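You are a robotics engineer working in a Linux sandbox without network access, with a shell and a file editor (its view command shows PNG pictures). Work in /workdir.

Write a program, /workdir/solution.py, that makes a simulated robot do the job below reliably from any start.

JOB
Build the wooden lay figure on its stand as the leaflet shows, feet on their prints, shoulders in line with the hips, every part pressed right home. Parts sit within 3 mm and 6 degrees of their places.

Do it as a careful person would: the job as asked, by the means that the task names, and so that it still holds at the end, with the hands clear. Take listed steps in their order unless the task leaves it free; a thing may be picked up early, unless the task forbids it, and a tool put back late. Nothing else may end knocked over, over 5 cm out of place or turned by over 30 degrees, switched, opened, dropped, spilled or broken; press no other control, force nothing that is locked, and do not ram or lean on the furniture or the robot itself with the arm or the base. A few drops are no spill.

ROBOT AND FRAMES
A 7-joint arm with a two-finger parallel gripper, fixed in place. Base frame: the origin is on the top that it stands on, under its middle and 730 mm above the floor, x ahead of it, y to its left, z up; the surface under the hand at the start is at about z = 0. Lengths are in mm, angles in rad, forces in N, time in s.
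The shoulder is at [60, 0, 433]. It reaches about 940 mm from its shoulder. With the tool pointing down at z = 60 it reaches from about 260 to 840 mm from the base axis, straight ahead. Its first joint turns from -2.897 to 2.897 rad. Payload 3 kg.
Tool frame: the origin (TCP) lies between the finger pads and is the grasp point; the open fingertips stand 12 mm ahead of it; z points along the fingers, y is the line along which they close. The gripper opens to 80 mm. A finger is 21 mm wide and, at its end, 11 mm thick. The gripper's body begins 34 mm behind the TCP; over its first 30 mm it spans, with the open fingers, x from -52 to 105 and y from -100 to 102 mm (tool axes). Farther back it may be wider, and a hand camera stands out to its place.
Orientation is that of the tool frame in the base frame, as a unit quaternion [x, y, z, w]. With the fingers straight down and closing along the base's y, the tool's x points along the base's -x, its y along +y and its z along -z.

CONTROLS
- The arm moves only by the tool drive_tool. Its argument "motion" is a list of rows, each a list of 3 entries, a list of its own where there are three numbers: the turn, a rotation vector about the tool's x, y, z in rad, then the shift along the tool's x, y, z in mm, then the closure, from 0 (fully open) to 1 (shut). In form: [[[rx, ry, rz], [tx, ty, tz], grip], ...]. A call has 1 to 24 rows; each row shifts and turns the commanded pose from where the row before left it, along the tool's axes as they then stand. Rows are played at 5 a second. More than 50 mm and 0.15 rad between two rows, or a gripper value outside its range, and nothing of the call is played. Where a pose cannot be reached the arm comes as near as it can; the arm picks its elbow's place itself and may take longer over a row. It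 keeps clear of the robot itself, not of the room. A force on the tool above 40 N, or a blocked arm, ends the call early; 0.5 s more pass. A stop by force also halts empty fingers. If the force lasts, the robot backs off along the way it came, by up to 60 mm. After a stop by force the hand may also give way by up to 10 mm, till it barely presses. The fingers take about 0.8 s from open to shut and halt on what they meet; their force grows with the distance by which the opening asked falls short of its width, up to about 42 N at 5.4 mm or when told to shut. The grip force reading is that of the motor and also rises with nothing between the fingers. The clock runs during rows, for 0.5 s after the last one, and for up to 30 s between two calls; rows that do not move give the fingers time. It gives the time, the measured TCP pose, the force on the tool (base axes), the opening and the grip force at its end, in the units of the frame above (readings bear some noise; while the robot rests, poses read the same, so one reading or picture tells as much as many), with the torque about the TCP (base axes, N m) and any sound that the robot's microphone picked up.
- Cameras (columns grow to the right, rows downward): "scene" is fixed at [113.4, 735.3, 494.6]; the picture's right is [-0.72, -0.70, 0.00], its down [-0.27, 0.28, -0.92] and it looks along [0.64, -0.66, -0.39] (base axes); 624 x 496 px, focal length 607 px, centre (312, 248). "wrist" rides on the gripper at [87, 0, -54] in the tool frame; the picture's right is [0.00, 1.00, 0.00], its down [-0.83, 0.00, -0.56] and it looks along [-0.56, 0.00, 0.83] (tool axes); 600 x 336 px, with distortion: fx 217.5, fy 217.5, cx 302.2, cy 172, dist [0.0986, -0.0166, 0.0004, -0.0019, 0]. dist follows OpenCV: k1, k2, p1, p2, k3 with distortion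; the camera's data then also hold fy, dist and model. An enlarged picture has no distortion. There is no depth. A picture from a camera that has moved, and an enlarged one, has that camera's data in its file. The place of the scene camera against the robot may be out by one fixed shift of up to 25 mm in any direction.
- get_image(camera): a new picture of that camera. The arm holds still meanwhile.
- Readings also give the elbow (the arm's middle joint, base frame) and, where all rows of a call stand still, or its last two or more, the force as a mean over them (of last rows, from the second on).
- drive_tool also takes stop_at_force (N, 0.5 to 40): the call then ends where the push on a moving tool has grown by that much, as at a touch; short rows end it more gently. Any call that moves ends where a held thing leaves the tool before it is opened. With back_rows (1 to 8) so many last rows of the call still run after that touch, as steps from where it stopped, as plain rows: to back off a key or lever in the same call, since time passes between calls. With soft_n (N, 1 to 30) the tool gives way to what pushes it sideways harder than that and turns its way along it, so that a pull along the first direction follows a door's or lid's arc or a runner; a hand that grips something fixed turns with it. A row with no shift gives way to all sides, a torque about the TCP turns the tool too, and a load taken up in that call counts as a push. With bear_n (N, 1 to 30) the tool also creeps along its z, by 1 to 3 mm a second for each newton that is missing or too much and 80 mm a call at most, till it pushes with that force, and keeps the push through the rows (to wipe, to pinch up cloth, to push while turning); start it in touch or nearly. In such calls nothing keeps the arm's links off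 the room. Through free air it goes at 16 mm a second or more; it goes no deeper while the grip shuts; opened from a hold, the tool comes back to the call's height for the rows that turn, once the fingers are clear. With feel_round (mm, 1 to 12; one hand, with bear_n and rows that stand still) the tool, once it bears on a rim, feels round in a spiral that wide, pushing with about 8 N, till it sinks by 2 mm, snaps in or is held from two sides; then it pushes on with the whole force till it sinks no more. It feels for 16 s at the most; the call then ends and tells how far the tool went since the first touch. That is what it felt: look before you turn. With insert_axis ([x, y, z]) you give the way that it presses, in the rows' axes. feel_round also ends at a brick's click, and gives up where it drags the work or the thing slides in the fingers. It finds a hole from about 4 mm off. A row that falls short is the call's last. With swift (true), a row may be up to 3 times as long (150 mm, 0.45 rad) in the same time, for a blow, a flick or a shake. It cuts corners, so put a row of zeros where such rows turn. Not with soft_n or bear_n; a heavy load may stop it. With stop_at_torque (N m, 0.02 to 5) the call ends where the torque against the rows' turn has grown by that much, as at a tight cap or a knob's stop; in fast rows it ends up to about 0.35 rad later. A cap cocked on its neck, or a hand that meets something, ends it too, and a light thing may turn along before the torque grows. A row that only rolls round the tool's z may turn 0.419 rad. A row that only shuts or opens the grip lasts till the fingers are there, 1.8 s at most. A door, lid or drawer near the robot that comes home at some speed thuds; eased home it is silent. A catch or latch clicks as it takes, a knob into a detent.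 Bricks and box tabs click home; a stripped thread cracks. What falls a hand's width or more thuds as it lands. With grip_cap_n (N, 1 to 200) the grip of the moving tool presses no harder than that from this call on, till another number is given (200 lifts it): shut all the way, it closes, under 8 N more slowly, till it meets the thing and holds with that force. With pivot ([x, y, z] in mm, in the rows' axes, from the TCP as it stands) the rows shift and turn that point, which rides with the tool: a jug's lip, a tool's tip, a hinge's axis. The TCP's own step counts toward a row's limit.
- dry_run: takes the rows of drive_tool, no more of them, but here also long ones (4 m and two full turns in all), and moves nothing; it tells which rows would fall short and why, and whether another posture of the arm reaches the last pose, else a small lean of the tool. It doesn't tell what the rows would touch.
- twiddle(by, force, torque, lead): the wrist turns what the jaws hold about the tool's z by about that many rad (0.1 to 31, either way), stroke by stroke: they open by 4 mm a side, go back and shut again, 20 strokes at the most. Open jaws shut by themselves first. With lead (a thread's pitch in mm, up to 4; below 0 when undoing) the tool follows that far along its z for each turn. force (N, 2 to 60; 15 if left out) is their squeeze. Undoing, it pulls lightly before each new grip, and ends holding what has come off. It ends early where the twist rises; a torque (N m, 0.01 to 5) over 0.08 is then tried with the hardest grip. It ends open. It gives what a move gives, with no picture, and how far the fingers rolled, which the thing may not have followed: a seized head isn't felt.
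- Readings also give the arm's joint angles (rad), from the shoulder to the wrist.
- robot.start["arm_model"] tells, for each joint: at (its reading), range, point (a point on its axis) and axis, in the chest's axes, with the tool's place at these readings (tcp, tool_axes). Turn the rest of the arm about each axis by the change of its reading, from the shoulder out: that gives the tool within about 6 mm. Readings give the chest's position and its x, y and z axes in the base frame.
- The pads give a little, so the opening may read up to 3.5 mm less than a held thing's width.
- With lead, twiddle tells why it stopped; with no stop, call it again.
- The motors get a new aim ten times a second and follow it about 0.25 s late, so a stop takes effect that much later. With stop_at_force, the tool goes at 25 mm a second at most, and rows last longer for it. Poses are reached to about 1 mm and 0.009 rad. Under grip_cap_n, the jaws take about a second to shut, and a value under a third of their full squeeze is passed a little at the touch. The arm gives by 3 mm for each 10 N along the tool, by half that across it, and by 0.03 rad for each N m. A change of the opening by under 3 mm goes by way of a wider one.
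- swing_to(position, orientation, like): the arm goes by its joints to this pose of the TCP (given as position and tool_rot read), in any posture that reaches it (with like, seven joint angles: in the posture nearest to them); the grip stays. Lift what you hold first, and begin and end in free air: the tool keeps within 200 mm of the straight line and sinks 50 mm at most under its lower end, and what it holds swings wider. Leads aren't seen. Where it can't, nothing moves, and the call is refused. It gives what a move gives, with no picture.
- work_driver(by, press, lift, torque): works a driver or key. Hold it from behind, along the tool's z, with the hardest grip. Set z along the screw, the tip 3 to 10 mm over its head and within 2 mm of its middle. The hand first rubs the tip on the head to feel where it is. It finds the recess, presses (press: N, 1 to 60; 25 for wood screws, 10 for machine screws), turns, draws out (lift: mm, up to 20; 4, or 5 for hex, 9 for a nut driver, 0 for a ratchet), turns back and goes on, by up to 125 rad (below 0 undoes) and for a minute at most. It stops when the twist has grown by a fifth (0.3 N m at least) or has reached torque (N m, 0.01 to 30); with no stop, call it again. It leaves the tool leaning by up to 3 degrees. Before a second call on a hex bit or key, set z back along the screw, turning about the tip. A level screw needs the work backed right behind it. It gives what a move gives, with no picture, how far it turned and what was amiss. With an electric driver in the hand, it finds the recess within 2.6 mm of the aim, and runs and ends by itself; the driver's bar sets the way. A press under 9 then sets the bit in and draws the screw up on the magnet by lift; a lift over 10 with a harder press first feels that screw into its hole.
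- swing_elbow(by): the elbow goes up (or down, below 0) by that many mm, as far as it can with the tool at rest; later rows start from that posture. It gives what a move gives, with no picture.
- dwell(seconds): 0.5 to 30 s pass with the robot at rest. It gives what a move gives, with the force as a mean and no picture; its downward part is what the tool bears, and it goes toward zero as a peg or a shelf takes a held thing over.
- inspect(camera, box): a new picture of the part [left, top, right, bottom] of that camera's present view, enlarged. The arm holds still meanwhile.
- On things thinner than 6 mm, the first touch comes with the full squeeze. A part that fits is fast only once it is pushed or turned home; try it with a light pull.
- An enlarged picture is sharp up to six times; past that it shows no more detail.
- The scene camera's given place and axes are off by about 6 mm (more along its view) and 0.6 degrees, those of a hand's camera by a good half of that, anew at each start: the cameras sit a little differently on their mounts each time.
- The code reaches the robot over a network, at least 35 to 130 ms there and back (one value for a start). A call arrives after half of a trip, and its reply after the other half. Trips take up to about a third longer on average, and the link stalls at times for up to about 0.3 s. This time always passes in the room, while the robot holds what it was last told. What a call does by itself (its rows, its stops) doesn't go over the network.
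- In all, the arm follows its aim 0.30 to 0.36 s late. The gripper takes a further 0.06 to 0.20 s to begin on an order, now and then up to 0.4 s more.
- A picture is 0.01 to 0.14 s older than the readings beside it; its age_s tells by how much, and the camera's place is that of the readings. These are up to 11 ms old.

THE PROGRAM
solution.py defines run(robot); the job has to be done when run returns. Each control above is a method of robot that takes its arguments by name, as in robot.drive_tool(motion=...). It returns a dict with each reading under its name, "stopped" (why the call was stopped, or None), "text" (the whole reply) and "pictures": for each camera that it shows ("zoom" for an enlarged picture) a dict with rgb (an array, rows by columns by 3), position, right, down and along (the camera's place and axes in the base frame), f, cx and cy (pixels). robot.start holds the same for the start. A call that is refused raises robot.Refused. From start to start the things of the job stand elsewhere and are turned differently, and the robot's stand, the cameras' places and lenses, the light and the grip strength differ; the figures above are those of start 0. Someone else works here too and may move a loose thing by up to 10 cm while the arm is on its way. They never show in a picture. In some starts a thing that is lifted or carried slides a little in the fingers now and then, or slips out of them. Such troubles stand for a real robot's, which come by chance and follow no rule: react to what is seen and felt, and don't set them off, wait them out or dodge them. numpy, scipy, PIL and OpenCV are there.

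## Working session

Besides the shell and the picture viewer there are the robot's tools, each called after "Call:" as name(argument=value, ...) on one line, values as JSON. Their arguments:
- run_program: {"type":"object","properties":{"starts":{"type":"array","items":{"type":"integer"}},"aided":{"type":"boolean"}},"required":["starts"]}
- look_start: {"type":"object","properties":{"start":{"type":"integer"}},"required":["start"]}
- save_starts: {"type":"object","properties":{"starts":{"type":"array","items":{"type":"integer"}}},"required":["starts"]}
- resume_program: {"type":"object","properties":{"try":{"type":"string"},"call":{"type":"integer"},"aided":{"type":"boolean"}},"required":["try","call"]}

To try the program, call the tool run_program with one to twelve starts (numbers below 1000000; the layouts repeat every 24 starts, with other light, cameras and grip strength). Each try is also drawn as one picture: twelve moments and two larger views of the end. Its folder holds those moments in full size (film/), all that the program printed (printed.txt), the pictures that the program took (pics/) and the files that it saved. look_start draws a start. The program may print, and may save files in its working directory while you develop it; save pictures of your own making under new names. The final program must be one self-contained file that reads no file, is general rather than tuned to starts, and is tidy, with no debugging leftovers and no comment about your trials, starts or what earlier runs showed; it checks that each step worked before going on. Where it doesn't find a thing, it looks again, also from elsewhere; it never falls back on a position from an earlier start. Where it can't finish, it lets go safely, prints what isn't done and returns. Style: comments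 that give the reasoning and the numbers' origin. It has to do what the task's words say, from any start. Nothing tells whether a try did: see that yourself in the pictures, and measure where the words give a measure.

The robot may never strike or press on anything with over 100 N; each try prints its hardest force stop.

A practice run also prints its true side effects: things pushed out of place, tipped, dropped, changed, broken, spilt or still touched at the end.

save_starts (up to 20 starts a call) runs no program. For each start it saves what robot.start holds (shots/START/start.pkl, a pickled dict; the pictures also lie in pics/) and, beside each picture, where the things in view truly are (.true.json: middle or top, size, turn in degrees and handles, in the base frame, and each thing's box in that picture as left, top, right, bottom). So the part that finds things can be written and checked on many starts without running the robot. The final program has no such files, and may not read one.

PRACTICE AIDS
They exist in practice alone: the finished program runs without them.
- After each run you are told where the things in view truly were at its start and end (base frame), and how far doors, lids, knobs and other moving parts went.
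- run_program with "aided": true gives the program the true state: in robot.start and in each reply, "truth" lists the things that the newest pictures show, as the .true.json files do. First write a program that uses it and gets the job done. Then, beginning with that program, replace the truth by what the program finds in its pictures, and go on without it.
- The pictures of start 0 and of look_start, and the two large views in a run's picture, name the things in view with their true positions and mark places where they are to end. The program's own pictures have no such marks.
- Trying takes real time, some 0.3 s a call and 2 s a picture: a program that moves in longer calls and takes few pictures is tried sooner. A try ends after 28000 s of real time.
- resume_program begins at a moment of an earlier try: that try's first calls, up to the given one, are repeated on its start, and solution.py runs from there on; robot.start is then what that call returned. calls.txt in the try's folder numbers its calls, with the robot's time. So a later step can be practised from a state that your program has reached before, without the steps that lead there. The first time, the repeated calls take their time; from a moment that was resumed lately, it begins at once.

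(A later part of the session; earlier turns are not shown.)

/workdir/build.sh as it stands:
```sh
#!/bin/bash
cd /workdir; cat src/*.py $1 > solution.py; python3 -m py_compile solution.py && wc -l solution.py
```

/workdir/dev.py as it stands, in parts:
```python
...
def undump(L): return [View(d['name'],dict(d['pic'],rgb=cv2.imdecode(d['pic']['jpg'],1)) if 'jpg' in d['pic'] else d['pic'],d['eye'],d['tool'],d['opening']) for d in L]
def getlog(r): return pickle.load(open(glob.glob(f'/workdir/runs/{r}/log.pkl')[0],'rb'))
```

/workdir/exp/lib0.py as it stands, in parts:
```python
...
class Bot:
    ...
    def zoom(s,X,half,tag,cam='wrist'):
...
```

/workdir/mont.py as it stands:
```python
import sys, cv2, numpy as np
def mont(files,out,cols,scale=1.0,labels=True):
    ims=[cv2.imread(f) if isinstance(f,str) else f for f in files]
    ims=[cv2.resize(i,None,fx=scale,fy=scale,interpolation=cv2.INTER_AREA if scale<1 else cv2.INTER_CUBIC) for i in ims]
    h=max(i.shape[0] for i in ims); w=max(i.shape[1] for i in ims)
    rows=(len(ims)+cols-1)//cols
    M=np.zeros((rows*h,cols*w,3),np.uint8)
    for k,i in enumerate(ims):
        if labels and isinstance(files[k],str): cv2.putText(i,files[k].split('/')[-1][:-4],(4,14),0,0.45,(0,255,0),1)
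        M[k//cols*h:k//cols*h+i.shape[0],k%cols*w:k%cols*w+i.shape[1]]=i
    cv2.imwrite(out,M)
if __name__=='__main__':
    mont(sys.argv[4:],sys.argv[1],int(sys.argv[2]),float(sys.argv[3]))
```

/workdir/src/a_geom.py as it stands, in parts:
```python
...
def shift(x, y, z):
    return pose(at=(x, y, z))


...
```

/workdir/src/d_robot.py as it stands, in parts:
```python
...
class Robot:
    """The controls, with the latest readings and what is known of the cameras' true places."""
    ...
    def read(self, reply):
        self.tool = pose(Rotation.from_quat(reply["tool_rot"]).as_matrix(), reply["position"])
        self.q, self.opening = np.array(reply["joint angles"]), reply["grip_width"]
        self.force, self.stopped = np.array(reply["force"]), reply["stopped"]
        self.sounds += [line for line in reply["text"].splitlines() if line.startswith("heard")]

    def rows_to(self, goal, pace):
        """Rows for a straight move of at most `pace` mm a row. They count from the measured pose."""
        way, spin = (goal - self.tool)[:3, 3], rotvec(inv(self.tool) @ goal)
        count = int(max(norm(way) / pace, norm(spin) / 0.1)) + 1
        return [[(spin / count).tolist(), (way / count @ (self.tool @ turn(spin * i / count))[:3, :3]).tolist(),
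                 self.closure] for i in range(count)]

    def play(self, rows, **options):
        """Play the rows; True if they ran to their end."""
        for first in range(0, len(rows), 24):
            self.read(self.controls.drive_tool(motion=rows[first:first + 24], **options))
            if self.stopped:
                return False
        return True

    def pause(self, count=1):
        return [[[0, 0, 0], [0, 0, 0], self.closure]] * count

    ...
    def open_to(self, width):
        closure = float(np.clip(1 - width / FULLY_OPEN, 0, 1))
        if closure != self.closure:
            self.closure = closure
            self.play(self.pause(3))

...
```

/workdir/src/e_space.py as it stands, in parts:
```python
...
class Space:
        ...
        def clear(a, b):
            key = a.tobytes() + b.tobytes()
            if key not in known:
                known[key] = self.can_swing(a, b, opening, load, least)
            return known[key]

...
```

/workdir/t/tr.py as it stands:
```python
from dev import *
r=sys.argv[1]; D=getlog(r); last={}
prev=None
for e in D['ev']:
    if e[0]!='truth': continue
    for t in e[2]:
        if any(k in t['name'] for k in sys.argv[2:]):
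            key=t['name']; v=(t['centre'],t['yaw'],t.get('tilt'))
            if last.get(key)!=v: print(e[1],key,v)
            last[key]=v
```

Call:
run_program(starts=[21,9,19,0], aided=true)

```text
start 21: the program ran to its end; ended at 725 s after 428 calls; force stops 0; side effects: fig pelvis is still touched; picture: runs/022_start21/film.png
truly, at the start (base frame, mm): wooden pelvis middle [531.0, -432.0, 27.0], turned 140.0 degrees; wooden arm middle [260.0, -238.0, 73.0], turned 135.0 degrees; wooden arm middle [313.0, -292.0, 73.0], turned -45.0 degrees; wooden foot middle [520.0, -246.0, 23.0], turned 59.0 degrees; wooden shin middle [603.0, -362.0, 41.0], turned -154.0 degrees; wooden thigh middle [605.0, -305.0, 45.0], turned 146.0 degrees; wooden foot middle [584.0, -603.0, 23.0], turned 171.0 degrees; wooden shin middle [355.0, -414.0, 41.0], turned 66.0 degrees; wooden thigh middle [317.0, -362.0, 45.0], turned -65.0 degrees; waist ball middle [407.0, -266.0, 22.0], turned -49.0 degrees; wooden chest middle [658.0, -441.0, 35.0], turned 104.0 degrees; neck piece middle [328.0, -254.0, 21.0], turned -79.0 degrees; egg-shaped head middle [591.0, -249.0, 25.0], turned -126.0 degrees; figure stand middle [481.0, -339.0, 23.0], turned 135.0 degrees; lay figure work mat middle [488.0, -332.0, 59.0], turned 135.0 degrees; lay figure leaflet middle [214.0, -509.0, 133.0], turned 141.0 degrees
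truly, at the end (base frame, mm): wooden pelvis middle [482.0, -340.0, 194.0], turned 136.0 degrees; wooden arm middle [260.0, -238.0, 73.0], turned 135.0 degrees; wooden arm middle [313.0, -292.0, 73.0], turned -45.0 degrees; wooden foot middle [476.0, -322.0, 43.0], turned 135.0 degrees; wooden shin middle [470.0, -329.0, 81.0], turned 118.0 degrees; wooden thigh middle [470.0, -330.0, 141.0], turned 118.0 degrees; wooden foot middle [497.0, -343.0, 43.0], turned 136.0 degrees; wooden shin middle [490.0, -350.0, 81.0], turned -17.0 degrees; wooden thigh middle [491.0, -350.0, 141.0], turned 47.0 degrees; waist ball middle [407.0, -266.0, 22.0], turned -49.0 degrees; wooden chest middle [658.0, -441.0, 35.0], turned 104.0 degrees; neck piece middle [328.0, -254.0, 21.0], turned -79.0 degrees; egg-shaped head middle [591.0, -249.0, 25.0], turned -126.0 degrees; figure stand middle [480.0, -339.0, 23.0], turned 135.0 degrees; lay figure work mat middle [488.0, -332.0, 59.0], turned 135.0 degrees; lay figure leaflet middle [214.0, -509.0, 133.0], turned 141.0 degrees

start 9: the program ran to its end; ended at 797 s after 456 calls; force stops 0; side effects: fig pelvis is still touched; picture: runs/022_start9/film.png
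truly, at the start (base frame, mm): wooden pelvis middle [650.0, 396.0, 23.0], turned 16.0 degrees; wooden arm middle [252.0, 115.0, 73.0], turned -180.0 degrees; wooden arm middle [328.0, 115.0, 73.0], turned 0.0 degrees; wooden foot middle [740.0, 298.0, 23.0], turned 166.0 degrees; wooden shin middle [460.0, 347.0, 41.0], turned -12.0 degrees; wooden thigh middle [783.0, 240.0, 45.0], turned -179.0 degrees; wooden foot middle [595.0, 334.0, 23.0], turned 79.0 degrees; wooden shin middle [285.0, 238.0, 41.0], turned 34.0 degrees; wooden thigh middle [523.0, 366.0, 45.0], turned -71.0 degrees; waist ball middle [436.0, 296.0, 22.0], turned -130.0 degrees; wooden chest middle [634.0, 149.0, 35.0], turned 58.0 degrees; neck piece middle [483.0, 395.0, 7.0], turned -1.0 degrees; egg-shaped head middle [761.0, 185.0, 25.0], turned 19.0 degrees; lay figure leaflet middle [429.0, -109.0, 133.0], turned -170.0 degrees; figure stand middle [480.0, 200.0, 23.0], turned 180.0 degrees; lay figure work mat middle [480.0, 210.0, 59.0], turned -180.0 degrees
truly, at the end (base frame, mm): wooden pelvis middle [479.0, 200.0, 194.0], turned 1.0 degrees; wooden arm middle [252.0, 115.0, 73.0], turned -180.0 degrees; wooden arm middle [328.0, 115.0, 73.0], turned 0.0 degrees; wooden foot middle [494.0, 210.0, 43.0], turned -178.0 degrees; wooden shin middle [494.0, 200.0, 81.0], turned 34.0 degrees; wooden thigh middle [465.0, 200.0, 141.0], turned 2.0 degrees; wooden foot middle [465.0, 209.0, 43.0], turned -179.0 degrees; wooden shin middle [465.0, 200.0, 81.0], turned 16.0 degrees; wooden thigh middle [494.0, 200.0, 141.0], turned -114.0 degrees; waist ball middle [436.0, 296.0, 22.0], turned -130.0 degrees; wooden chest middle [634.0, 149.0, 35.0], turned 58.0 degrees; neck piece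 middle [483.0, 395.0, 7.0], turned -1.0 degrees; egg-shaped head middle [761.0, 185.0, 25.0], turned 20.0 degrees; figure stand middle [479.0, 200.0, 23.0], turned -179.0 degrees; lay figure work mat middle [480.0, 210.0, 59.0], turned -180.0 degrees; lay figure leaflet middle [429.0, -109.0, 133.0], turned -170.0 degrees

start 19: the program ran to its end; ended at 701 s after 384 calls; force stops 0; side effects: fig pelvis is still touched; picture: runs/022_start19/film.png
truly, at the start (base frame, mm): wooden pelvis middle [680.0, -8.0, 27.0], turned -69.0 degrees; wooden arm middle [402.0, 15.0, 73.0], turned -180.0 degrees; wooden arm middle [478.0, 15.0, 73.0], turned 0.0 degrees; wooden foot middle [824.0, 297.0, 19.0], turned -158.0 degrees; wooden shin middle [777.0, 267.0, 41.0], turned -143.0 degrees; wooden thigh middle [819.0, 75.0, 45.0], turned 143.0 degrees; wooden foot middle [580.0, 199.0, 23.0], turned 38.0 degrees; wooden shin middle [579.0, 249.0, 41.0], turned -26.0 degrees; wooden thigh middle [890.0, 72.0, 45.0], turned 49.0 degrees; waist ball middle [280.0, 228.0, 14.0], turned -91.0 degrees; wooden chest middle [739.0, 193.0, 35.0], turned 163.0 degrees; neck piece middle [378.0, 243.0, 21.0], turned 105.0 degrees; egg-shaped head middle [515.0, -38.0, 25.0], turned 65.0 degrees; lay figure leaflet middle [615.0, -197.0, 133.0], turned 175.0 degrees; figure stand middle [630.0, 100.0, 23.0], turned 180.0 degrees; lay figure work mat middle [630.0, 110.0, 59.0], turned -180.0 degrees
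truly, at the end (base frame, mm): wooden pelvis middle [629.0, 100.0, 194.0], turned -1.0 degrees; wooden arm middle [402.0, 15.0, 73.0], turned 180.0 degrees; wooden arm middle [478.0, 15.0, 73.0], turned 0.0 degrees; wooden foot middle [645.0, 110.0, 43.0], turned -180.0 degrees; wooden shin middle [615.0, 100.0, 81.0], turned 29.0 degrees; wooden thigh middle [644.0, 100.0, 141.0], turned -43.0 degrees; wooden foot middle [616.0, 110.0, 43.0], turned 180.0 degrees; wooden shin middle [644.0, 100.0, 81.0], turned 55.0 degrees; wooden thigh middle [615.0, 100.0, 141.0], turned -126.0 degrees; waist ball middle [280.0, 228.0, 14.0], turned -91.0 degrees; wooden chest middle [739.0, 193.0, 35.0], turned 163.0 degrees; neck piece middle [378.0, 243.0, 21.0], turned 105.0 degrees; egg-shaped head middle [515.0, -38.0, 25.0], turned 65.0 degrees; figure stand middle [630.0, 100.0, 23.0], turned 180.0 degrees; lay figure work mat middle [630.0, 110.0, 59.0], turned 180.0 degrees; lay figure leaflet middle [615.0, -197.0, 133.0], turned 175.0 degrees

start 0: the program ran to its end; ended at 808 s after 452 calls; force stops 0; side effects: fig pelvis is still touched; picture: runs/022_start0/film.png
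truly, at the start (base frame, mm): wooden pelvis middle [754.0, 234.0, 27.0], turned 65.0 degrees; wooden arm middle [402.0, 15.0, 73.0], turned -180.0 degrees; wooden arm middle [478.0, 15.0, 73.0], turned 0.0 degrees; wooden foot middle [758.0, -22.0, 23.0], turned 158.0 degrees; wooden shin middle [678.0, 221.0, 41.0], turned -148.0 degrees; wooden thigh middle [784.0, 130.0, 45.0], turned 125.0 degrees; wooden foot middle [735.0, 92.0, 23.0], turned 71.0 degrees; wooden shin middle [573.0, 302.0, 33.0], turned -60.0 degrees; wooden thigh middle [641.0, 268.0, 45.0], turned 131.0 degrees; waist ball middle [439.0, 60.0, 22.0], turned -40.0 degrees; wooden chest middle [501.0, 203.0, 35.0], turned -27.0 degrees; neck piece middle [392.0, 72.0, 21.0], turned -83.0 degrees; egg-shaped head middle [872.0, 150.0, 25.0], turned 70.0 degrees; figure stand middle [630.0, 100.0, 23.0], turned 180.0 degrees; lay figure work mat middle [630.0, 110.0, 59.0], turned -180.0 degrees; lay figure leaflet middle [559.0, -201.0, 133.0], turned 178.0 degrees
truly, at the end (base frame, mm): wooden pelvis middle [631.0, 101.0, 195.0], turned -1.0 degrees; wooden arm middle [402.0, 15.0, 73.0], turned -180.0 degrees; wooden arm middle [478.0, 15.0, 73.0], turned 0.0 degrees; wooden foot middle [617.0, 110.0, 43.0], turned -180.0 degrees; wooden shin middle [617.0, 100.0, 81.0], turned 144.0 degrees; wooden thigh middle [646.0, 100.0, 141.0], turned 33.0 degrees; wooden foot middle [646.0, 110.0, 43.0], turned -179.0 degrees; wooden shin middle [646.0, 100.0, 81.0], turned -54.0 degrees; wooden thigh middle [617.0, 100.0, 141.0], turned -134.0 degrees; waist ball middle [439.0, 60.0, 22.0], turned -40.0 degrees; wooden chest middle [501.0, 203.0, 35.0], turned -27.0 degrees; neck piece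 middle [392.0, 72.0, 21.0], turned -83.0 degrees; egg-shaped head middle [365.0, 225.0, 25.0], turned -74.0 degrees; figure stand middle [631.0, 100.0, 23.0], turned -180.0 degrees; lay figure work mat middle [630.0, 110.0, 59.0], turned -180.0 degrees; lay figure leaflet middle [559.0, -201.0, 133.0], turned 178.0 degrees
```

```bash
cd /workdir; grep -v '^$' runs/022_start21/printed.txt | cut -c1-200 | grep -E "press|HOME|FETCH|Setb|TRUE|END|scene" | head -70; grep -v '^$' runs/022_start0/printed.txt | cut -c1-200 | sed -n '/FETCH pelvis/,$p' | head -50
```

```text
#60 t112 scene True [ -1.8 -10.    4.7]
#60 t112 FETCH foot [ 584. -603.   24.] cost 1.0 w15 c-3,5 t23>23 skew 0 to [ 491. -350.   29.]
      press -0.1 [0.1 0.3 2.6] ['heard: snap']
#81 t181   HOME foot
#82 t181   TRUE foot[14.6  9.  14.9] y0.2 t0.0
#82 t181 FETCH foot [ 520. -246.   23.] cost 0.8 w15 c0,7 t11>12 skew 0 to [ 471. -329.   28.]
      press 2.0 [-0.5 -2.5  0. ] []
      press 1.7 [-0.3 -2.6  0.4] []
      press 0.9 [ 0.8 -0.1  1. ] ['heard: snap']
#114 t235   HOME foot
#115 t235   TRUE foot[-14.3   9.3  14.9] y-0.0 t0.0 | foot[14.7 10.  14.9] y-0.0 t0.0
#115 t235 FETCH shin [ 355. -414.   41.] cost 0.0 w18 c0,2 t0>0 skew 0 to [ 491. -349.   48.]
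      press 0.1 [ 0.  -0.1  0.8] ['heard: snap, pop']
#136 t269   HOME shin
#137 t269   TRUE shin[14.8 -0.6 53.1] y-152.9 t0.0
#137 t269 FETCH shin [ 602. -362.   42.] cost 0.1 w18 c0,2 t0>0 skew 0 to [ 471. -329.   48.]
      press 1.9 [ 0.1 -0.3  0.8] []
      press 1.1 [ 0.4 -0.6  1.7] []
      press 0.1 [0.  1.1 0.4] ['heard: snap']
#162 t306   HOME shin
#163 t306   TRUE shin[-15.2   0.1  53.1] y-16.8 t0.0 | shin[13.8 -0.5 53.1] y-152.8 t0.0
#163 t306 FETCH thigh [ 317. -362.   45.] cost 0.2 w23 c0,2 t0>0 skew 0 to [ 471. -330.  104.]
      press 0.4 [0.5 0.3 0.7] ['heard: snap']
#191 t379   HOME thigh
#192 t379   TRUE thigh[ 14.3   0.2 112.9] y-88.8 t0.0
#192 t379 FETCH thigh [ 605. -306.   46.] cost 0.0 w23 c0,2 t0>0 skew 0 to [ 470. -329.  104.]
      press 1.3 [ 1.4 -0.5  1.4] []
      press 0.1 [ 0.9 -0.5  1.6] ['heard: snap']
#224 t427   HOME thigh
#225 t427   TRUE thigh[-14.9  -0.2 112.8] y-15.6 t0.0 | thigh[ 14.1   0.7 112.8] y-88.6 t0.0
#225 t427 FETCH pelvis [ 531. -432.   28.] cost 0.9 w33 c0,5 t12>12 skew 0 to [ 480. -339.  168.]
Setback: the pelvis isn't as it was seen.
#253 t472 FETCH pelvis [ 459. -444.   28.] cost 0.8 w33 c0,5 t12>12 skew 0 to [ 480. -339.  168.]
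      press 9.3 [-0.3  0.8  0.3] []
      press 8.9 [ 0.2  0.5 -0.4] []
      press 8.3 [ 0.1 -0.6  1.1] []
      press 7.2 [-0.2 -0.2  0.7] []
      press 7.2 [-0.7  0.   0.1] []
      press 5.8 [-0.3 -0.1  0.1] []
      press 4.8 [ 0.   0.4 -0.2] []
      press 4.9 [-0.3  0.1 -0.5] []
      press 3.7 [-0.2  0.1 -0.3] []
      press 3.8 [ 0.3  0.9 -0.2] []
      press 9.8 [ 0.6 -0.5  1.3] []
      press 9.8 [-0.9 -0.1  3.2] []
      press 9.8 [1.  0.  2.6] []
      press 9.8 [-0.2 -0.5  5.2] []
      press 1.6 [-0.1 -0.2  0.6] []
      press 0.6 [-0.5  0.  -0.6] []
      press 0.3 [-1.   0.7  1.3] []
      press 0.2 [0.5 0.1 3.2] []
      press 0.2 [-0.4 -0.4  5.3] []
      press 0.2 [-0.7  1.2  7.4] []
      press 0.1 [0.4 0.1 9. ] []
      press 0.0 [-0.3  2.2 11.5] []
      press 0.0 [-0.8  1.2 13.7] []
      press 0.0 [-1.1  1.8 13.9] []
Setback: the pelvis didn't go home.
      press 0.3 [ 0.9 -0.3 -0.1] []
      press 0.0 [ 0.2 -0.5  2.7] []
      press 0.0 [ 0.2 -0.1  4.4] []
      press -0.1 [0.3 0.4 5. ] []
      press -0.2 [ 1.1 -0.1  7. ] []
      press -0.2 [1.2 0.4 6.9] []
      press -0.2 [ 0.2 -0.2  8.4] []
      press -0.2 [ 0.8  0.6 10.7] []
      press -0.5 [-1.  -0.4 12.6] []
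      press -0.5 [-0.3  0.  12.1] []
      press 0.8 [0.7 0.  0.1] []
      press 0.2 [1.4 0.2 1.6] []
#224 t480 FETCH pelvis [754. 234.  28.] cost 0.9 w33 c0,5 t2>0 skew 0 to [630. 100. 168.]
#231 t494   refit 0.82 [ 0.  -0.7 -0.4]
#235 t504   lifted w 30.4
#237 t504   measure 0.71 slide [-0.7 -0.1  0.6] [ 0.  -0.2 -0.3] w 30.4 
#237 t504   mount cost 0.0 tilt 0
#240 t507   measure 0.72 slide [-0.3 -0.1  0.7] [-0.   0.7 -0.1] w 30.4 
#243 t510   measure 0.73 slide [-0.4 -0.1  0.8] [-0.1  0.7 -0.2] w 30.4 fig 0.62 stand [ 0.1  0.  -0.3] y0.3
      press 0.5 [ 0.1 -0.8  0.6] []
      press 0.5 [ 0.9 -1.2  0.2] []
      press 0.1 [ 0.8 -0.1  1.9] []
      press 0.1 [-1.8  0.4  4.1] []
      press 0.1 [-0.8  0.2  4.7] []
      press 0.3 [-1.5 -0.3  7. ] []
      press 0.2 [-1.7 -0.9  9.3] []
      press 0.2 [-2.   0.2  8.6] []
      press 0.2 [-1.7 -0.4 10.6] []
      press -0.1 [-2.2 -0.8 11.2] []
#258 t531   measure 0.72 slide [-0.4 -0.1  0.8] [-0.1  1.7 -0.2] w 30.4 fig 0.65 stand [ 0.3  0.4 -0.1] y0.2
      press 1.1 [-0.1  0.7 -0.2] []
      press -0.0 [0.3 0.4 0.3] []
      press -0.1 [-0.8  1.3  2.7] []
      press -0.1 [-0.4  0.   3.7] []
      press -0.1 [-0.6 -0.5  5.6] []
      press -0.1 [-0.2  0.2  6.7] []
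      press -0.2 [-0.4  0.5  4.9] []
      press -0.2 [-0.9 -1.   8.3] []
      press -0.2 [-0.9  0.7 10.4] []
      press -0.4 [-1.4 -0.4 12.5] []
#273 t553   measure 0.72 slide [-0.4 -0.1  0.8] [-0.4  2.6 -0.3] w 30.4 fig 0.66 stand [ 0.2  0.3 -0.1] y0.2
      press 0.5 [0.3 0.6 0. ] []
      press 0.1 [ 0.1 -0.3  2.2] []
      press 0.1 [-0.5 -1.1  3.3] []
      press -0.0 [-0.3 -0.6  3.8] []
      press -0.0 [-1.4 -0.3  7.6] []
      press -0.0 [-1.9  0.1  9.3] []
      press -0.1 [-2.2 -0.6  8.3] []
      press -0.1 [-1.5 -0.7 10.5] []
      press -0.5 [-2.3  0.1 12.5] []
      press -0.5 [-1.8 -0.2 12.1] []
#285 t574 TROUBLE
Setback: the pelvis didn't go home.
#288 t576   measure 0.69 slide [-0.4 -0.   0.5] [-0.5  3.6 -0.4] w 30.4 
#288 t576   mount cost 0.0 tilt 4
#291 t582   measure 0.72 slide [-0.3 -0.1  0.2] [-0.1  2.4 -0.6] w 30.4 
#294 t584   measure 0.71 slide [-0.3 -0.1  0.1] [-0.2  2.4 -0.8] w 30.4 fig 0.64 stand [0.8 0.4 0.1] y0.3
      press -0.1 [-0.9 -0.2  0.9] []
      press -0.1 [-0.9 -0.2  3.3] []
      press -0.1 [-0.5  0.1  2.3] []
      press -0.1 [-0.9 -0.3  5.1] []
      press 0.0 [-0.4  0.   7.7] []
```

```bash
cd /workdir && grep -v '^$' runs/022_start0/printed.txt | cut -c1-200 | tail -22; tail -12 runs/022_start0/calls.txt | cut -c1-260; ls runs/022_start0/film; ./py t/tr.py 022_start0 pelvis | tail -20
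```

```text
      press 0.2 [-0.3 -0.2  3. ] []
      press 0.1 [-0.3 -0.4  4.4] []
      press 0.1 [-1.2  0.1  6.9] []
      press -0.0 [-1.4  0.2  8.6] []
      press -0.1 [-2.1 -0.3  9.3] []
      press -0.2 [-1.2  0.9  9.6] []
      press -0.6 [-1.1 -0.1 12.1] []
      press -0.6 [-2.5 -0.2 12.5] []
#437 t784   measure 0.69 slide [-0.4  0.1  0.3] [-1.   5.8 -1. ] w 30.4 fig 0.67 stand [ 1.1  0.7 -0. ] y-0.0
      press 1.3 [ 0.9 -0.3  0. ] []
      press 0.1 [-1.5  0.2 -1. ] []
      press 0.0 [-0.5 -0.2  2.2] []
      press 0.0 [-0.8 -0.6  2.4] []
      press 0.0 [-1.  -0.5  4.3] []
      press 0.0 [-0.8  1.   7.1] []
      press -0.1 [-1.4 -0.1  8.5] []
      press -0.2 [-1.9  0.5 11.1] []
      press -0.2 [-1.7 -0.3 10.9] []
      press -0.5 [-1.5  0.2 12. ] []
#452 t808 TROUBLE
Setback: the pelvis didn't go home.
#452 t808 END built 6 cpu 159
441 792.1 s drive_tool
442 793.4 s drive_tool
443 794.8 s drive_tool
444 796.2 s drive_tool
445 797.5 s drive_tool
446 798.9 s drive_tool
447 800.3 s drive_tool
448 801.6 s drive_tool
449 803.0 s drive_tool
450 804.4 s drive_tool
451 805.9 s drive_tool
452 808.4 s drive_tool
00_0s.png
01_34s.png
02_58s.png
03_130s.png
04_168s.png
05_226s.png
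06_268s.png
07_371s.png
08_472s.png
09_584s.png
10_688s.png
11_808s.png
236 wooden pelvis ([754.0, 234.0, 124.0], 66.0, 2)
239 wooden pelvis ([630.0, 100.0, 229.0], 0.0, 0)
242 wooden pelvis ([630.0, 100.0, 202.0], 0.0, 2)
257 wooden pelvis ([631.0, 100.0, 204.0], 0.0, 0)
272 wooden pelvis ([630.0, 100.0, 203.0], 0.0, 1)
287 wooden pelvis ([630.0, 101.0, 230.0], 0.0, 0)
290 wooden pelvis ([630.0, 100.0, 229.0], 180.0, 1)
293 wooden pelvis ([630.0, 100.0, 205.0], 180.0, 0)
307 wooden pelvis ([631.0, 100.0, 204.0], 180.0, 0)
322 wooden pelvis ([630.0, 101.0, 204.0], 179.0, 0)
340 wooden pelvis ([632.0, 99.0, 230.0], 180.0, 0)
343 wooden pelvis ([631.0, 101.0, 229.0], 180.0, 0)
346 wooden pelvis ([630.0, 100.0, 203.0], 180.0, 0)
366 wooden pelvis ([631.0, 100.0, 204.0], 180.0, 1)
381 wooden pelvis ([631.0, 99.0, 204.0], 179.0, 0)
400 wooden pelvis ([631.0, 100.0, 230.0], 180.0, 0)
403 wooden pelvis ([632.0, 100.0, 229.0], 0.0, 0)
406 wooden pelvis ([631.0, 100.0, 204.0], 0.0, 1)
421 wooden pelvis ([631.0, 101.0, 204.0], 0.0, 1)
436 wooden pelvis ([632.0, 101.0, 204.0], 0.0, 1)
```

View /workdir/runs/022_start0/film.png

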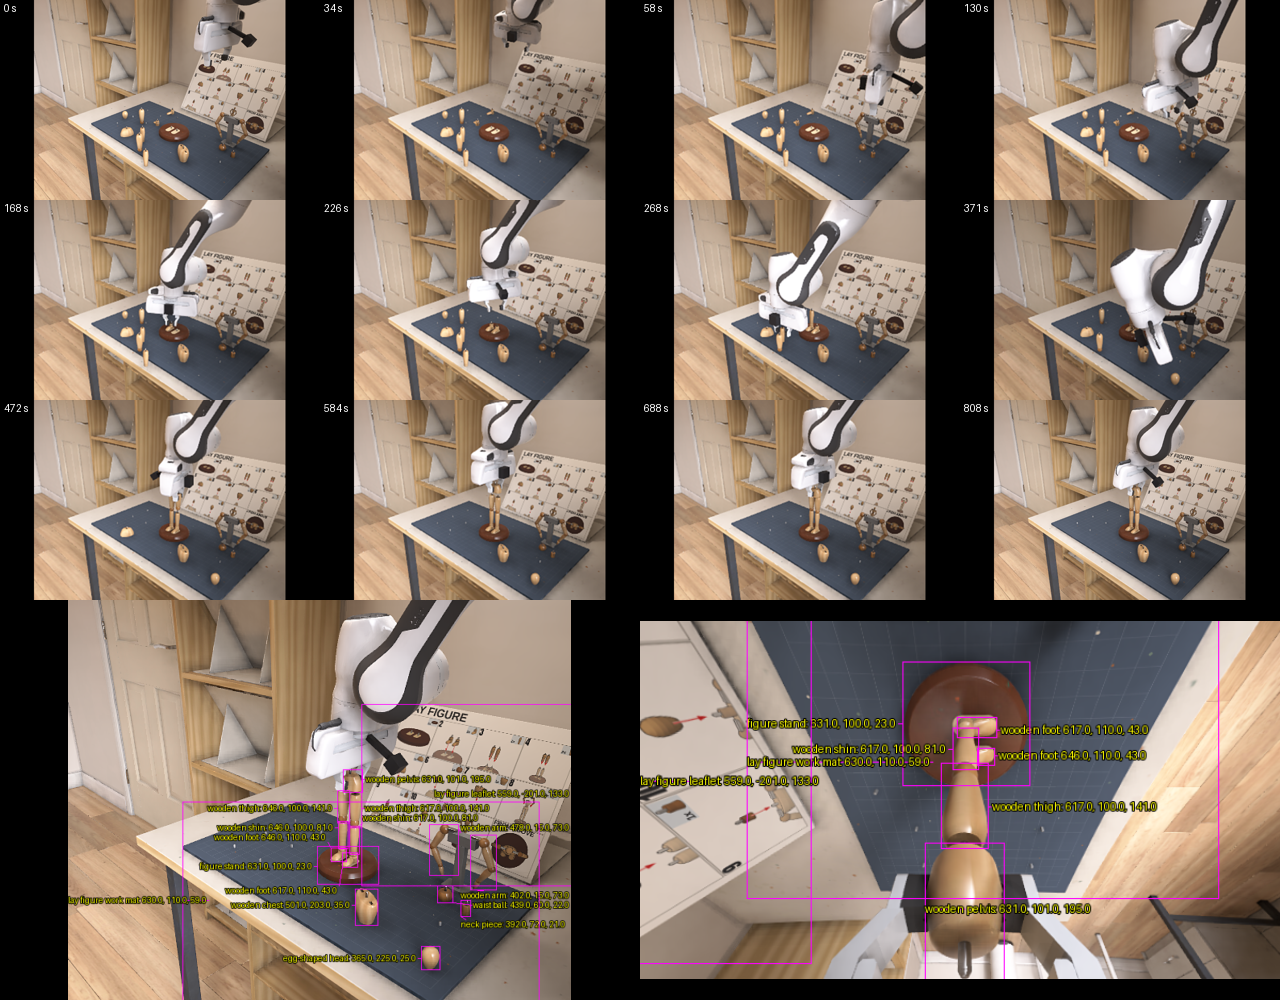

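```bash
cd /workdir && grep -h "heard" runs/022_*/printed.txt | cut -c1-120; ls v | head -80; ./py - <<'E'
from t.ev import *
D=getlog('022_start0'); e=next(e for e in D['ev'] if e[0]=='leaflet'); V=undump(e[3]); print([v.rgb.shape for v in V])
E
```

```text
      press 1.0 [-2.2 -3.1  2. ] ['heard: snap']
      press 0.1 [-2.9  1.3  0.9] ['heard: snap']
      press 1.1 [0.1 1.  1.5] ['heard: snap']
      press 0.2 [-0.7  0.4 -0.6] ['heard: snap']
      press 0.3 [-0.4 -1.4  2.9] ['heard: snap']
      press 0.0 [-0.3  0.9  0. ] ['heard: snap']
      press -0.1 [-1.  -0.4  0.9] ['heard: snap']
      press 0.0 [-2.1 -0.3  0.6] ['heard: snap']
      press 0.5 [ 0.2  0.4 -1.1] ['heard: snap']
#143 t280     . swing_to the held thing left the tool; the commanded pose i F [0.2, -0.4, 0.1] w 0.0 ['heard: thud']
      press 0.7 [ 0.9  0.8 -3.1] ['heard: snap']
      press 0.2 [-0.1 -0.3  1.2] ['heard: snap']
      press 0.4 [ 1.4  0.8 -0.1] ['heard: snap']
      press -0.1 [0.1 0.3 2.6] ['heard: snap']
      press 0.9 [ 0.8 -0.1  1. ] ['heard: snap']
      press 0.1 [ 0.  -0.1  0.8] ['heard: snap, pop']
      press 0.1 [0.  1.1 0.4] ['heard: snap']
      press 0.4 [0.5 0.3 0.7] ['heard: snap']
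      press 0.1 [ 0.9 -0.5  1.6] ['heard: snap']
      press 0.1 [-0.7 -0.7  0.8] ['heard: snap']
      press -0.1 [ 0.3  0.4 -0.1] ['heard: snap']
      press 0.1 [-0.5 -0.5  0.5] ['heard: pop']
      press 0.2 [-0.5  0.4  0.4] ['heard: pop']
      press -0.1 [-1.6  0.3  2.5] ['heard: pop', 'heard: snap']
      press 0.0 [ 2.  -3.   2.8] ['heard: snap']
      press 0.8 [ 1.3 -0.5  3. ] ['heard: snap, snap']
      press 0.6 [0.  0.5 0.3] ['heard: snap']
a.jpg
b.jpg
scene0.jpg
scene1.jpg
wrist0.jpg
wrist1.jpg
[(332, 600, 3), (332, 600, 3), (332, 600, 3)]
```

```bash
cd /workdir && grep -v '^$' runs/022_start9/printed.txt | cut -c1-200 | sed -n '/FETCH shin/,/FETCH pelvis/p' | grep -v "measure.*w [0-9.]* $" | head -70; grep -v '^$' runs/022_start19/printed.txt | cut -c1-250 | grep -A12 "left the tool"
```

```text
#162 t350 FETCH shin [285. 238.  42.] cost 0.1 w18 c0,2 t11>12 skew 0 to [466. 199.  48.]
#167 t358   refit 0.85 [-0.5 -1.  -0.2]
#175 t372   lifted w 16.5
#177 t372   mount cost 0.0 tilt 11
#183 t378   measure 0.84 slide [-1.7 -0.9  0.2] [-0.6  1.   3. ] w 16.5 fig 0.65 stand [-0.3 -0.7 -1.1] y0.1
      press 0.1 [-0.5 -0.5  0.5] ['heard: pop']
      press 0.2 [-0.5  0.4  0.4] ['heard: pop']
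      press -0.1 [-1.6  0.3  2.5] ['heard: pop', 'heard: snap']
#188 t389   HOME shin
#189 t389   TRUE shin[-14.9  -0.1  53.6] y-165.1 t0.0
#189 t389 FETCH shin [460. 347.  42.] cost 0.1 w18 c0,2 t0>0 skew 0 to [494. 199.  47.]
#193 t397   refit 0.86 [ 1.6  0.5 -0.5]
#198 t407   lifted w 16.3
#200 t407   mount cost 0.1 tilt 2
#206 t413   measure 0.80 slide [-1.6 -1.   1. ] [-1.2  1.   0.7] w 16.3 fig 0.74 stand [-1.3 -0.1 -0.9] y0.1
      press 1.5 [ 0.7 -0.3  0.9] []
      press 1.2 [ 1.9 -2.7  2.3] []
      press 0.0 [ 2.  -3.   2.8] ['heard: snap']
#213 t427   HOME shin
#214 t427   TRUE shin[15.1  0.3 53.4] y-146.1 t0.0 | shin[-13.9   0.3  53.4] y-164.1 t0.0
#214 t427 ahead cpu 37 None
#214 t427 FETCH thigh [783. 240.  44.] cost 0.1 w23 c0,2 t11>12 skew 0 to [464. 200. 104.]
#219 t467   refit 0.79 [-0.  -1.1  0.6]
#226 t480   lifted w 21.2
#228 t480   mount cost 0.0 tilt 12
#234 t488   measure 0.71 slide [ 0.8 -0.9 -0.4] [-0.3 -0.5 -0.9] w 21.2 fig 0.69 stand [-1.5 -0.  -1. ] y0.5
      press 0.8 [ 1.3 -0.5  3. ] ['heard: snap, snap']
#238 t496   HOME thigh
#239 t496   TRUE thigh[-14.7   0.4 113.4] y-178.5 t0.0
#239 t496 FETCH thigh [523. 366.  45.] cost 0.0 w23 c0,2 t0>0 skew 0 to [493. 200. 104.]
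#244 t506   refit 0.77 [-0.4 -0.9  0.1]
#250 t518   lifted w 21.5
#252 t518   mount cost 0.1 tilt 1
#258 t523   measure 0.73 slide [-1.1 -0.9  0.5] [-1.9  0.7  2.2] w 21.5 fig 0.64 stand [-1.6 -0.3 -1. ] y0.4
      press 0.6 [0.  0.5 0.3] ['heard: snap']
#266 t537   HOME thigh
#267 t537   TRUE thigh[-14.6  -0.4 113.4] y-178.4 t0.0 | thigh[ 14.4   0.4 113.4] y65.6 t0.0
#267 t537 FETCH pelvis [650. 395.  23.] cost 2.7 w5 c0,8 t17>0 skew 0 to [479. 200. 168.]
#143 t280     . swing_to the held thing left the tool; the commanded pose i F [0.2, -0.4, 0.1] w 0.0 ['heard: thud']
#143 t280 TROUBLE
Setback: a swing was stopped (the held thing left the tool; the commanded pose is now the measured one).
#164 t313 survey 14s 10 of 10 strays 0 chest[739 193] pelvis[680  -8] thigh[890  72] thigh[819  75] head[515 -38] waist[280 228] neck[378 243] arm[478  15] arm[402  15] shin_[574 257]
#164 t313 FETCH shin [574. 257.  18.] cost 1.7 w18 c-3,5 t51>35 skew 0 to [644. 100.  48.]
#169 t337   refit 0.82 [ 0.1  0.2 -0.2]
#171 t340     . drive_tool  F [-1.1, -0.8, 3.4] w 15.9 []
#173 t346   lifted w 15.9
#175 t346   measure 0.85 slide [-0.2 -0.1  1.5] [0.4 0.4 0.6] w 15.9 
#175 t346   mount cost 0.2 tilt 35
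#179 t353   measure 0.79 slide [-0.8 -0.1  2. ] [0.4 0.9 0.8] w 15.9 
#182 t356   measure 0.83 slide [-0.8 -0.   2. ] [0.7 0.9 1.4] w 15.9 fig 0.75 stand [-0.8  0.2 -1.2] y-0.3
      press 0.7 [ 0.9  0.8 -3.1] ['heard: snap']
#188 t368   HOME shin
#189 t368   TRUE shin[-13.8  -0.4  53.4] y-150.7 t0.0 | shin[15.2 -0.2 53.4] y-125.7 t0.0
```

```bash
cd /workdir && for r in runs/003_start9 runs/004_start9 runs/005_start9 runs/006_start9 runs/007_start9; do echo $r; ls $r | head; ls $r/pics | wc -l; done; ls exp
```

```text
runs/003_start9
film
film.png
pics
printed.txt
solution.py
4
runs/004_start9
calls.txt
film
film.png
pics
printed.txt
solution.py
46
runs/005_start9
pics
4
runs/006_start9
calls.txt
film
film.png
log.pkl
pics
printed.txt
solution.py
38
runs/007_start9
calls.txt
film
film.png
log.pkl
pics
printed.txt
solution.py
126
e1.py
e2.py
e3.py
e4.py
e5.py
e6.py
lib0.py
r1.py
t1.py
t2.py
```

```bash
cd /workdir && cat exp/r1.py; sed -n 236,246p runs/022_start0/calls.txt; ./py - <<'E'
import glob,cv2
from mont import mont
import json
for f in sorted(glob.glob('runs/004_start9/pics/*.png'))[:30]: print(f,cv2.imread(f).shape)
E
```

```text
np.set_printoptions(suppress=True, precision=1, linewidth=170)
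def run(c):
    r=Robot.__new__(Robot); r.controls=c; r.sounds=[]; r.closure=1.0
    r.read(c.dwell(seconds=.5)); T0=r.tool.copy()
    def show(tag):
        rep=c.get_image(camera='scene'); T=rep['truth']; t=[t for t in T if 'pelvis' in t['name']][0]
        print(tag,(r.tool-T0)[:3,3],r.force,r.sounds,[l for l in rep['text'].splitlines() if 'heard' in l],t['centre'],t['foot_top_z'],t['yaw'],t['tilt'],[(u['name'].split()[-1],u['foot_top_z'][0]) for u in T if 'stand' in u['name'] or 'thigh' in u['name']],r.stopped); r.sounds.clear()
    def dz(d): r.play(r.rows_to(shift(0,0,d)@r.tool,1.5)+r.pause(3)); show(d)
    show('start'); dz(-3)
    for d in (1,1,1,1,1,1,1,1,1): dz(d)
    r.drive(shift(0,0,20)@T0,3); show('lifted')
    print(r.q); ax=shift(480.4,-339.5,0); s=np.sign(r.q[6]+.8)
    for i in range(4): r.drive(ax@turn(s*np.pi/4*(i+1)*EZ)@inv(ax)@shift(0,0,20)@T0); print(r.q)
    T1=ax@turn(np.pi*EZ)@inv(ax)@T0; r.settle(shift(0,0,14)@T1,np.array([0,0,12.])); show('turned')
    r.drive(shift(0,0,-2.5)@T1,1.2,stop_at_force=8); show('in')
    dz(-2); dz(-2)
    for d in (1,1,1,1,1,1,1): dz(d)
    print('\n'*2500)
236 504.2 s inspect
237 504.3 s inspect
238 507.1 s swing_to
239 507.2 s inspect
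240 507.3 s inspect
241 509.6 s drive_tool
242 509.7 s inspect
243 509.9 s inspect
244 513.7 s drive_tool
245 515.0 s drive_tool
246 516.4 s drive_tool
runs/004_start9/pics/000_scene.png (496, 624, 3)
runs/004_start9/pics/000_wrist.png (336, 600, 3)
runs/004_start9/pics/001_zoom.png (496, 624, 3)
runs/004_start9/pics/002_zoom.png (496, 624, 3)
runs/004_start9/pics/003_zoom.png (496, 624, 3)
runs/004_start9/pics/004_zoom.png (496, 624, 3)
runs/004_start9/pics/005_zoom.png (496, 624, 3)
runs/004_start9/pics/006_zoom.png (496, 624, 3)
runs/004_start9/pics/007_zoom.png (496, 624, 3)
runs/004_start9/pics/008_zoom.png (496, 624, 3)
runs/004_start9/pics/009_zoom.png (496, 624, 3)
runs/004_start9/pics/010_zoom.png (496, 624, 3)
runs/004_start9/pics/011_zoom.png (496, 624, 3)
runs/004_start9/pics/012_zoom.png (496, 624, 3)
runs/004_start9/pics/013_zoom.png (496, 624, 3)
runs/004_start9/pics/014_zoom.png (496, 624, 3)
runs/004_start9/pics/015_zoom.png (496, 624, 3)
runs/004_start9/pics/016_zoom.png (496, 624, 3)
runs/004_start9/pics/017_zoom.png (496, 624, 3)
runs/004_start9/pics/018_zoom.png (496, 624, 3)
runs/004_start9/pics/019_zoom.png (496, 624, 3)
runs/004_start9/pics/020_zoom.png (332, 600, 3)
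runs/004_start9/pics/022_wrist.png (336, 600, 3)
```

```bash
cd /workdir && cat > exp/r1.py <<'E'

np.set_printoptions(suppress=True, precision=1, linewidth=170)
def run(c):
    r=Robot.__new__(Robot); r.controls=c; r.sounds=[]; r.closure=1.0
    r.read(c.dwell(seconds=.5)); T0=r.tool.copy()
    def show(tag):
        rep=c.get_image(camera='scene'); T=rep['truth']; t=[t for t in T if 'pelvis' in t['name']][0]
        print(tag,(r.tool-T0)[:3,3],r.force,r.sounds,[l for l in rep['text'].splitlines() if 'heard' in l],t['centre'],t['foot_top_z'],t['yaw'],t['tilt'],[(u['name'].split()[-1],u['foot_top_z'][0]) for u in T if 'stand' in u['name'] or 'thigh' in u['name']],r.stopped); r.sounds.clear()
    def dz(d): r.play(r.rows_to(shift(0,0,d)@r.tool,1.5)+r.pause(3)); show(d)
    show('start'); dz(-16)
    for i in range(9):
        dz(-2)
        if r.force[2]>30: break
    c.inspect(camera='scene',box=[250,100,354,183])
    while r.force[2]>4: dz(2.5)
    for d in (1,1,1,1): dz(d)
    for i in range(3): dz(-2)
    r.open_to(50); show('open'); dz(40)
    c.inspect(camera='scene',box=[440,140,624,290])
    print('\n'*2500)
E
./build.sh exp/r1.py
```

```text
1898 solution.py
```

Call:
resume_program(try="022_start0", call=243, aided=true)

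```text
start 0: the program ran to its end; ended at 562 s after 55 calls; force stops 0; side effects: none; picture: runs/023_start0/film.png
truly, at the start (base frame, mm): wooden pelvis middle [754.0, 234.0, 27.0], turned 65.0 degrees; wooden arm middle [402.0, 15.0, 73.0], turned -180.0 degrees; wooden arm middle [478.0, 15.0, 73.0], turned 0.0 degrees; wooden foot middle [758.0, -22.0, 23.0], turned 158.0 degrees; wooden shin middle [678.0, 221.0, 41.0], turned -148.0 degrees; wooden thigh middle [784.0, 130.0, 45.0], turned 125.0 degrees; wooden foot middle [735.0, 92.0, 23.0], turned 71.0 degrees; wooden shin middle [573.0, 302.0, 33.0], turned -60.0 degrees; wooden thigh middle [641.0, 268.0, 45.0], turned 131.0 degrees; waist ball middle [439.0, 60.0, 22.0], turned -40.0 degrees; wooden chest middle [501.0, 203.0, 35.0], turned -27.0 degrees; neck piece middle [392.0, 72.0, 21.0], turned -83.0 degrees; egg-shaped head middle [872.0, 150.0, 25.0], turned 70.0 degrees; figure stand middle [630.0, 100.0, 23.0], turned 180.0 degrees; lay figure work mat middle [630.0, 110.0, 59.0], turned -180.0 degrees; lay figure leaflet middle [559.0, -201.0, 133.0], turned 178.0 degrees
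truly, at the end (base frame, mm): wooden pelvis middle [631.0, 100.0, 187.0], turned 0.0 degrees; wooden arm middle [402.0, 15.0, 73.0], turned -180.0 degrees; wooden arm middle [478.0, 15.0, 73.0], turned 0.0 degrees; wooden foot middle [616.0, 110.0, 43.0], turned 180.0 degrees; wooden shin middle [616.0, 100.0, 81.0], turned 144.0 degrees; wooden thigh middle [645.0, 100.0, 141.0], turned 33.0 degrees; wooden foot middle [645.0, 110.0, 43.0], turned 178.0 degrees; wooden shin middle [645.0, 100.0, 81.0], turned -55.0 degrees; wooden thigh middle [616.0, 100.0, 141.0], turned -134.0 degrees; waist ball middle [439.0, 60.0, 22.0], turned -40.0 degrees; wooden chest middle [501.0, 203.0, 35.0], turned -27.0 degrees; neck piece middle [392.0, 72.0, 21.0], turned -83.0 degrees; egg-shaped head middle [364.0, 225.0, 25.0], turned -74.0 degrees; figure stand middle [631.0, 100.0, 23.0], turned -180.0 degrees; lay figure work mat middle [630.0, 110.0, 59.0], turned -180.0 degrees; lay figure leaflet middle [559.0, -201.0, 133.0], turned 178.0 degrees
```

```bash
cd /workdir && grep -v '^$' runs/023_start0/printed.txt | cut -c1-220; ls runs/023_start0/pics | grep zoom.png
```

```text
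start [0. 0. 0.] [-0.4 -0.6  1. ] [] [] [630.0, 100.0, 202.0] [182.0, 222.0] 1.0 2 [('thigh', 104.0), ('thigh', 104.0), ('stand', 8.0)] None
-16 [  0.9   0.8 -14.4] [-0.1 -0.1  3.3] [] [] [631.0, 101.0, 188.0] [168.0, 208.0] 1.0 2 [('thigh', 104.0), ('thigh', 104.0), ('stand', 8.0)] None
-2 [  1.5   0.5 -14.3] [-0.9 -0.4  7.7] [] [] [631.0, 100.0, 188.0] [168.0, 208.0] 1.0 2 [('thigh', 104.0), ('thigh', 104.0), ('stand', 8.0)] None
-2 [  2.2   0.8 -15.1] [-1.4 -0.1 10.4] [] [] [632.0, 101.0, 187.0] [168.0, 206.0] 0.0 0 [('thigh', 104.0), ('thigh', 104.0), ('stand', 8.0)] None
-2 [  2.5   1.  -15.2] [-1.3 -1.6 13.5] [] [] [633.0, 101.0, 187.0] [168.0, 206.0] 0.0 0 [('thigh', 104.0), ('thigh', 104.0), ('stand', 8.0)] None
-2 [  2.6   0.6 -15.3] [-2.7 -0.6 17.1] [] [] [633.0, 101.0, 187.0] [168.0, 206.0] 0.0 0 [('thigh', 104.0), ('thigh', 104.0), ('stand', 8.0)] None
-2 [  2.9   0.6 -15.2] [-1.7 -0.7 18.9] [] [] [633.0, 100.0, 187.0] [168.0, 206.0] 0.0 0 [('thigh', 104.0), ('thigh', 104.0), ('stand', 8.0)] None
-2 [  4.7   1.2 -15.3] [-2.7 -1.5 25.5] [] [] [635.0, 101.0, 187.0] [168.0, 206.0] 0.0 1 [('thigh', 104.0), ('thigh', 104.0), ('stand', 8.0)] None
-2 [  4.9   1.1 -15.3] [-3.6 -0.4 25.5] [] [] [635.0, 101.0, 187.0] [168.0, 206.0] 0.0 1 [('thigh', 104.0), ('thigh', 104.0), ('stand', 8.0)] None
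-2 [  5.1   1.1 -15.4] [-2.9 -1.9 30.7] [] [] [635.0, 101.0, 187.0] [168.0, 206.0] 0.0 1 [('thigh', 104.0), ('thigh', 104.0), ('stand', 8.0)] None
2.5 [  5.    0.8 -15.4] [-3.6 -0.5 26.9] [] [] [635.0, 101.0, 187.0] [168.0, 206.0] 0.0 1 [('thigh', 104.0), ('thigh', 104.0), ('stand', 8.0)] None
2.5 [  4.7   0.8 -15.5] [-2.5  0.1 21.8] [] [] [635.0, 101.0, 187.0] [168.0, 206.0] 0.0 1 [('thigh', 104.0), ('thigh', 104.0), ('stand', 8.0)] None
2.5 [  3.3   1.1 -15.3] [-1.7 -1.  17.3] [] [] [634.0, 101.0, 187.0] [168.0, 206.0] 0.0 1 [('thigh', 104.0), ('thigh', 104.0), ('stand', 8.0)] None
2.5 [  3.    0.8 -15.3] [-1.1 -0.6 13.5] [] [] [633.0, 101.0, 187.0] [168.0, 206.0] 0.0 1 [('thigh', 104.0), ('thigh', 104.0), ('stand', 8.0)] None
2.5 [  2.6   0.4 -15.3] [-1.4 -0.4  9.1] [] [] [633.0, 100.0, 187.0] [168.0, 207.0] 0.0 1 [('thigh', 104.0), ('thigh', 104.0), ('stand', 8.0)] None
2.5 [  1.6   0.6 -15.3] [0.2 0.  5.6] [] [] [632.0, 100.0, 187.0] [168.0, 207.0] 0.0 1 [('thigh', 104.0), ('thigh', 104.0), ('stand', 8.0)] None
2.5 [  0.9   0.4 -14.8] [ 0.  -0.2  1.5] [] [] [631.0, 101.0, 188.0] [168.0, 207.0] 0.0 1 [('thigh', 104.0), ('thigh', 104.0), ('stand', 8.0)] None
1 [  0.9   0.4 -14.8] [-0.5 -0.8  0.6] [] [] [631.0, 101.0, 188.0] [168.0, 207.0] 0.0 1 [('thigh', 104.0), ('thigh', 104.0), ('stand', 8.0)] None
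1 [  1.    0.8 -13.5] [ 0.4  0.6 -1. ] [] [] [631.0, 100.0, 189.0] [169.0, 209.0] 0.0 1 [('thigh', 104.0), ('thigh', 104.0), ('stand', 8.0)] None
1 [  0.7   0.6 -12.6] [ 0.1  0.5 -0.7] [] [] [631.0, 100.0, 190.0] [170.0, 210.0] 0.0 1 [('thigh', 104.0), ('thigh', 104.0), ('stand', 8.0)] None
1 [  0.9   0.6 -11.6] [-0.5  0.3 -0.6] [] [] [631.0, 100.0, 191.0] [171.0, 210.0] 0.0 1 [('thigh', 104.0), ('thigh', 104.0), ('stand', 8.0)] None
-2 [  0.5   0.5 -13.8] [ 0.1 -0.2 -0.3] [] [] [631.0, 100.0, 189.0] [169.0, 208.0] 0.0 1 [('thigh', 104.0), ('thigh', 104.0), ('stand', 8.0)] None
-2 [  0.8   0.5 -15. ] [0.9 0.2 2.3] [] [] [631.0, 100.0, 188.0] [168.0, 207.0] 0.0 1 [('thigh', 104.0), ('thigh', 104.0), ('stand', 8.0)] None
-2 [  1.3   0.5 -15.2] [ 0.9 -0.2  4.4] [] [] [631.0, 100.0, 187.0] [168.0, 207.0] 0.0 1 [('thigh', 104.0), ('thigh', 104.0), ('stand', 8.0)] None
open [  1.1   0.5 -15.1] [0.8 0.3 0.5] [] [] [631.0, 100.0, 187.0] [168.0, 206.0] 0.0 0 [('thigh', 104.0), ('thigh', 104.0), ('stand', 8.0)] None
40 [ 0.2  0.4 23.5] [ 0.2  0.6 -0.3] [] [] [631.0, 100.0, 187.0] [168.0, 206.0] 0.0 0 [('thigh', 104.0), ('thigh', 104.0), ('stand', 8.0)] None
275_zoom.png
296_zoom.png
330_zoom.png
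```

```bash
cd /workdir && ./py - <<'E'
import glob,cv2
from mont import mont
fs=sorted(glob.glob('runs/004_start9/pics/*zoom.png'))[:19]
mont([cv2.putText(cv2.imread(f),f[-12:-9],(5,40),0,1.3,(0,0,255),2) for f in fs],'v/a.jpg',5,.5)
E
```

```text
(no output)
```

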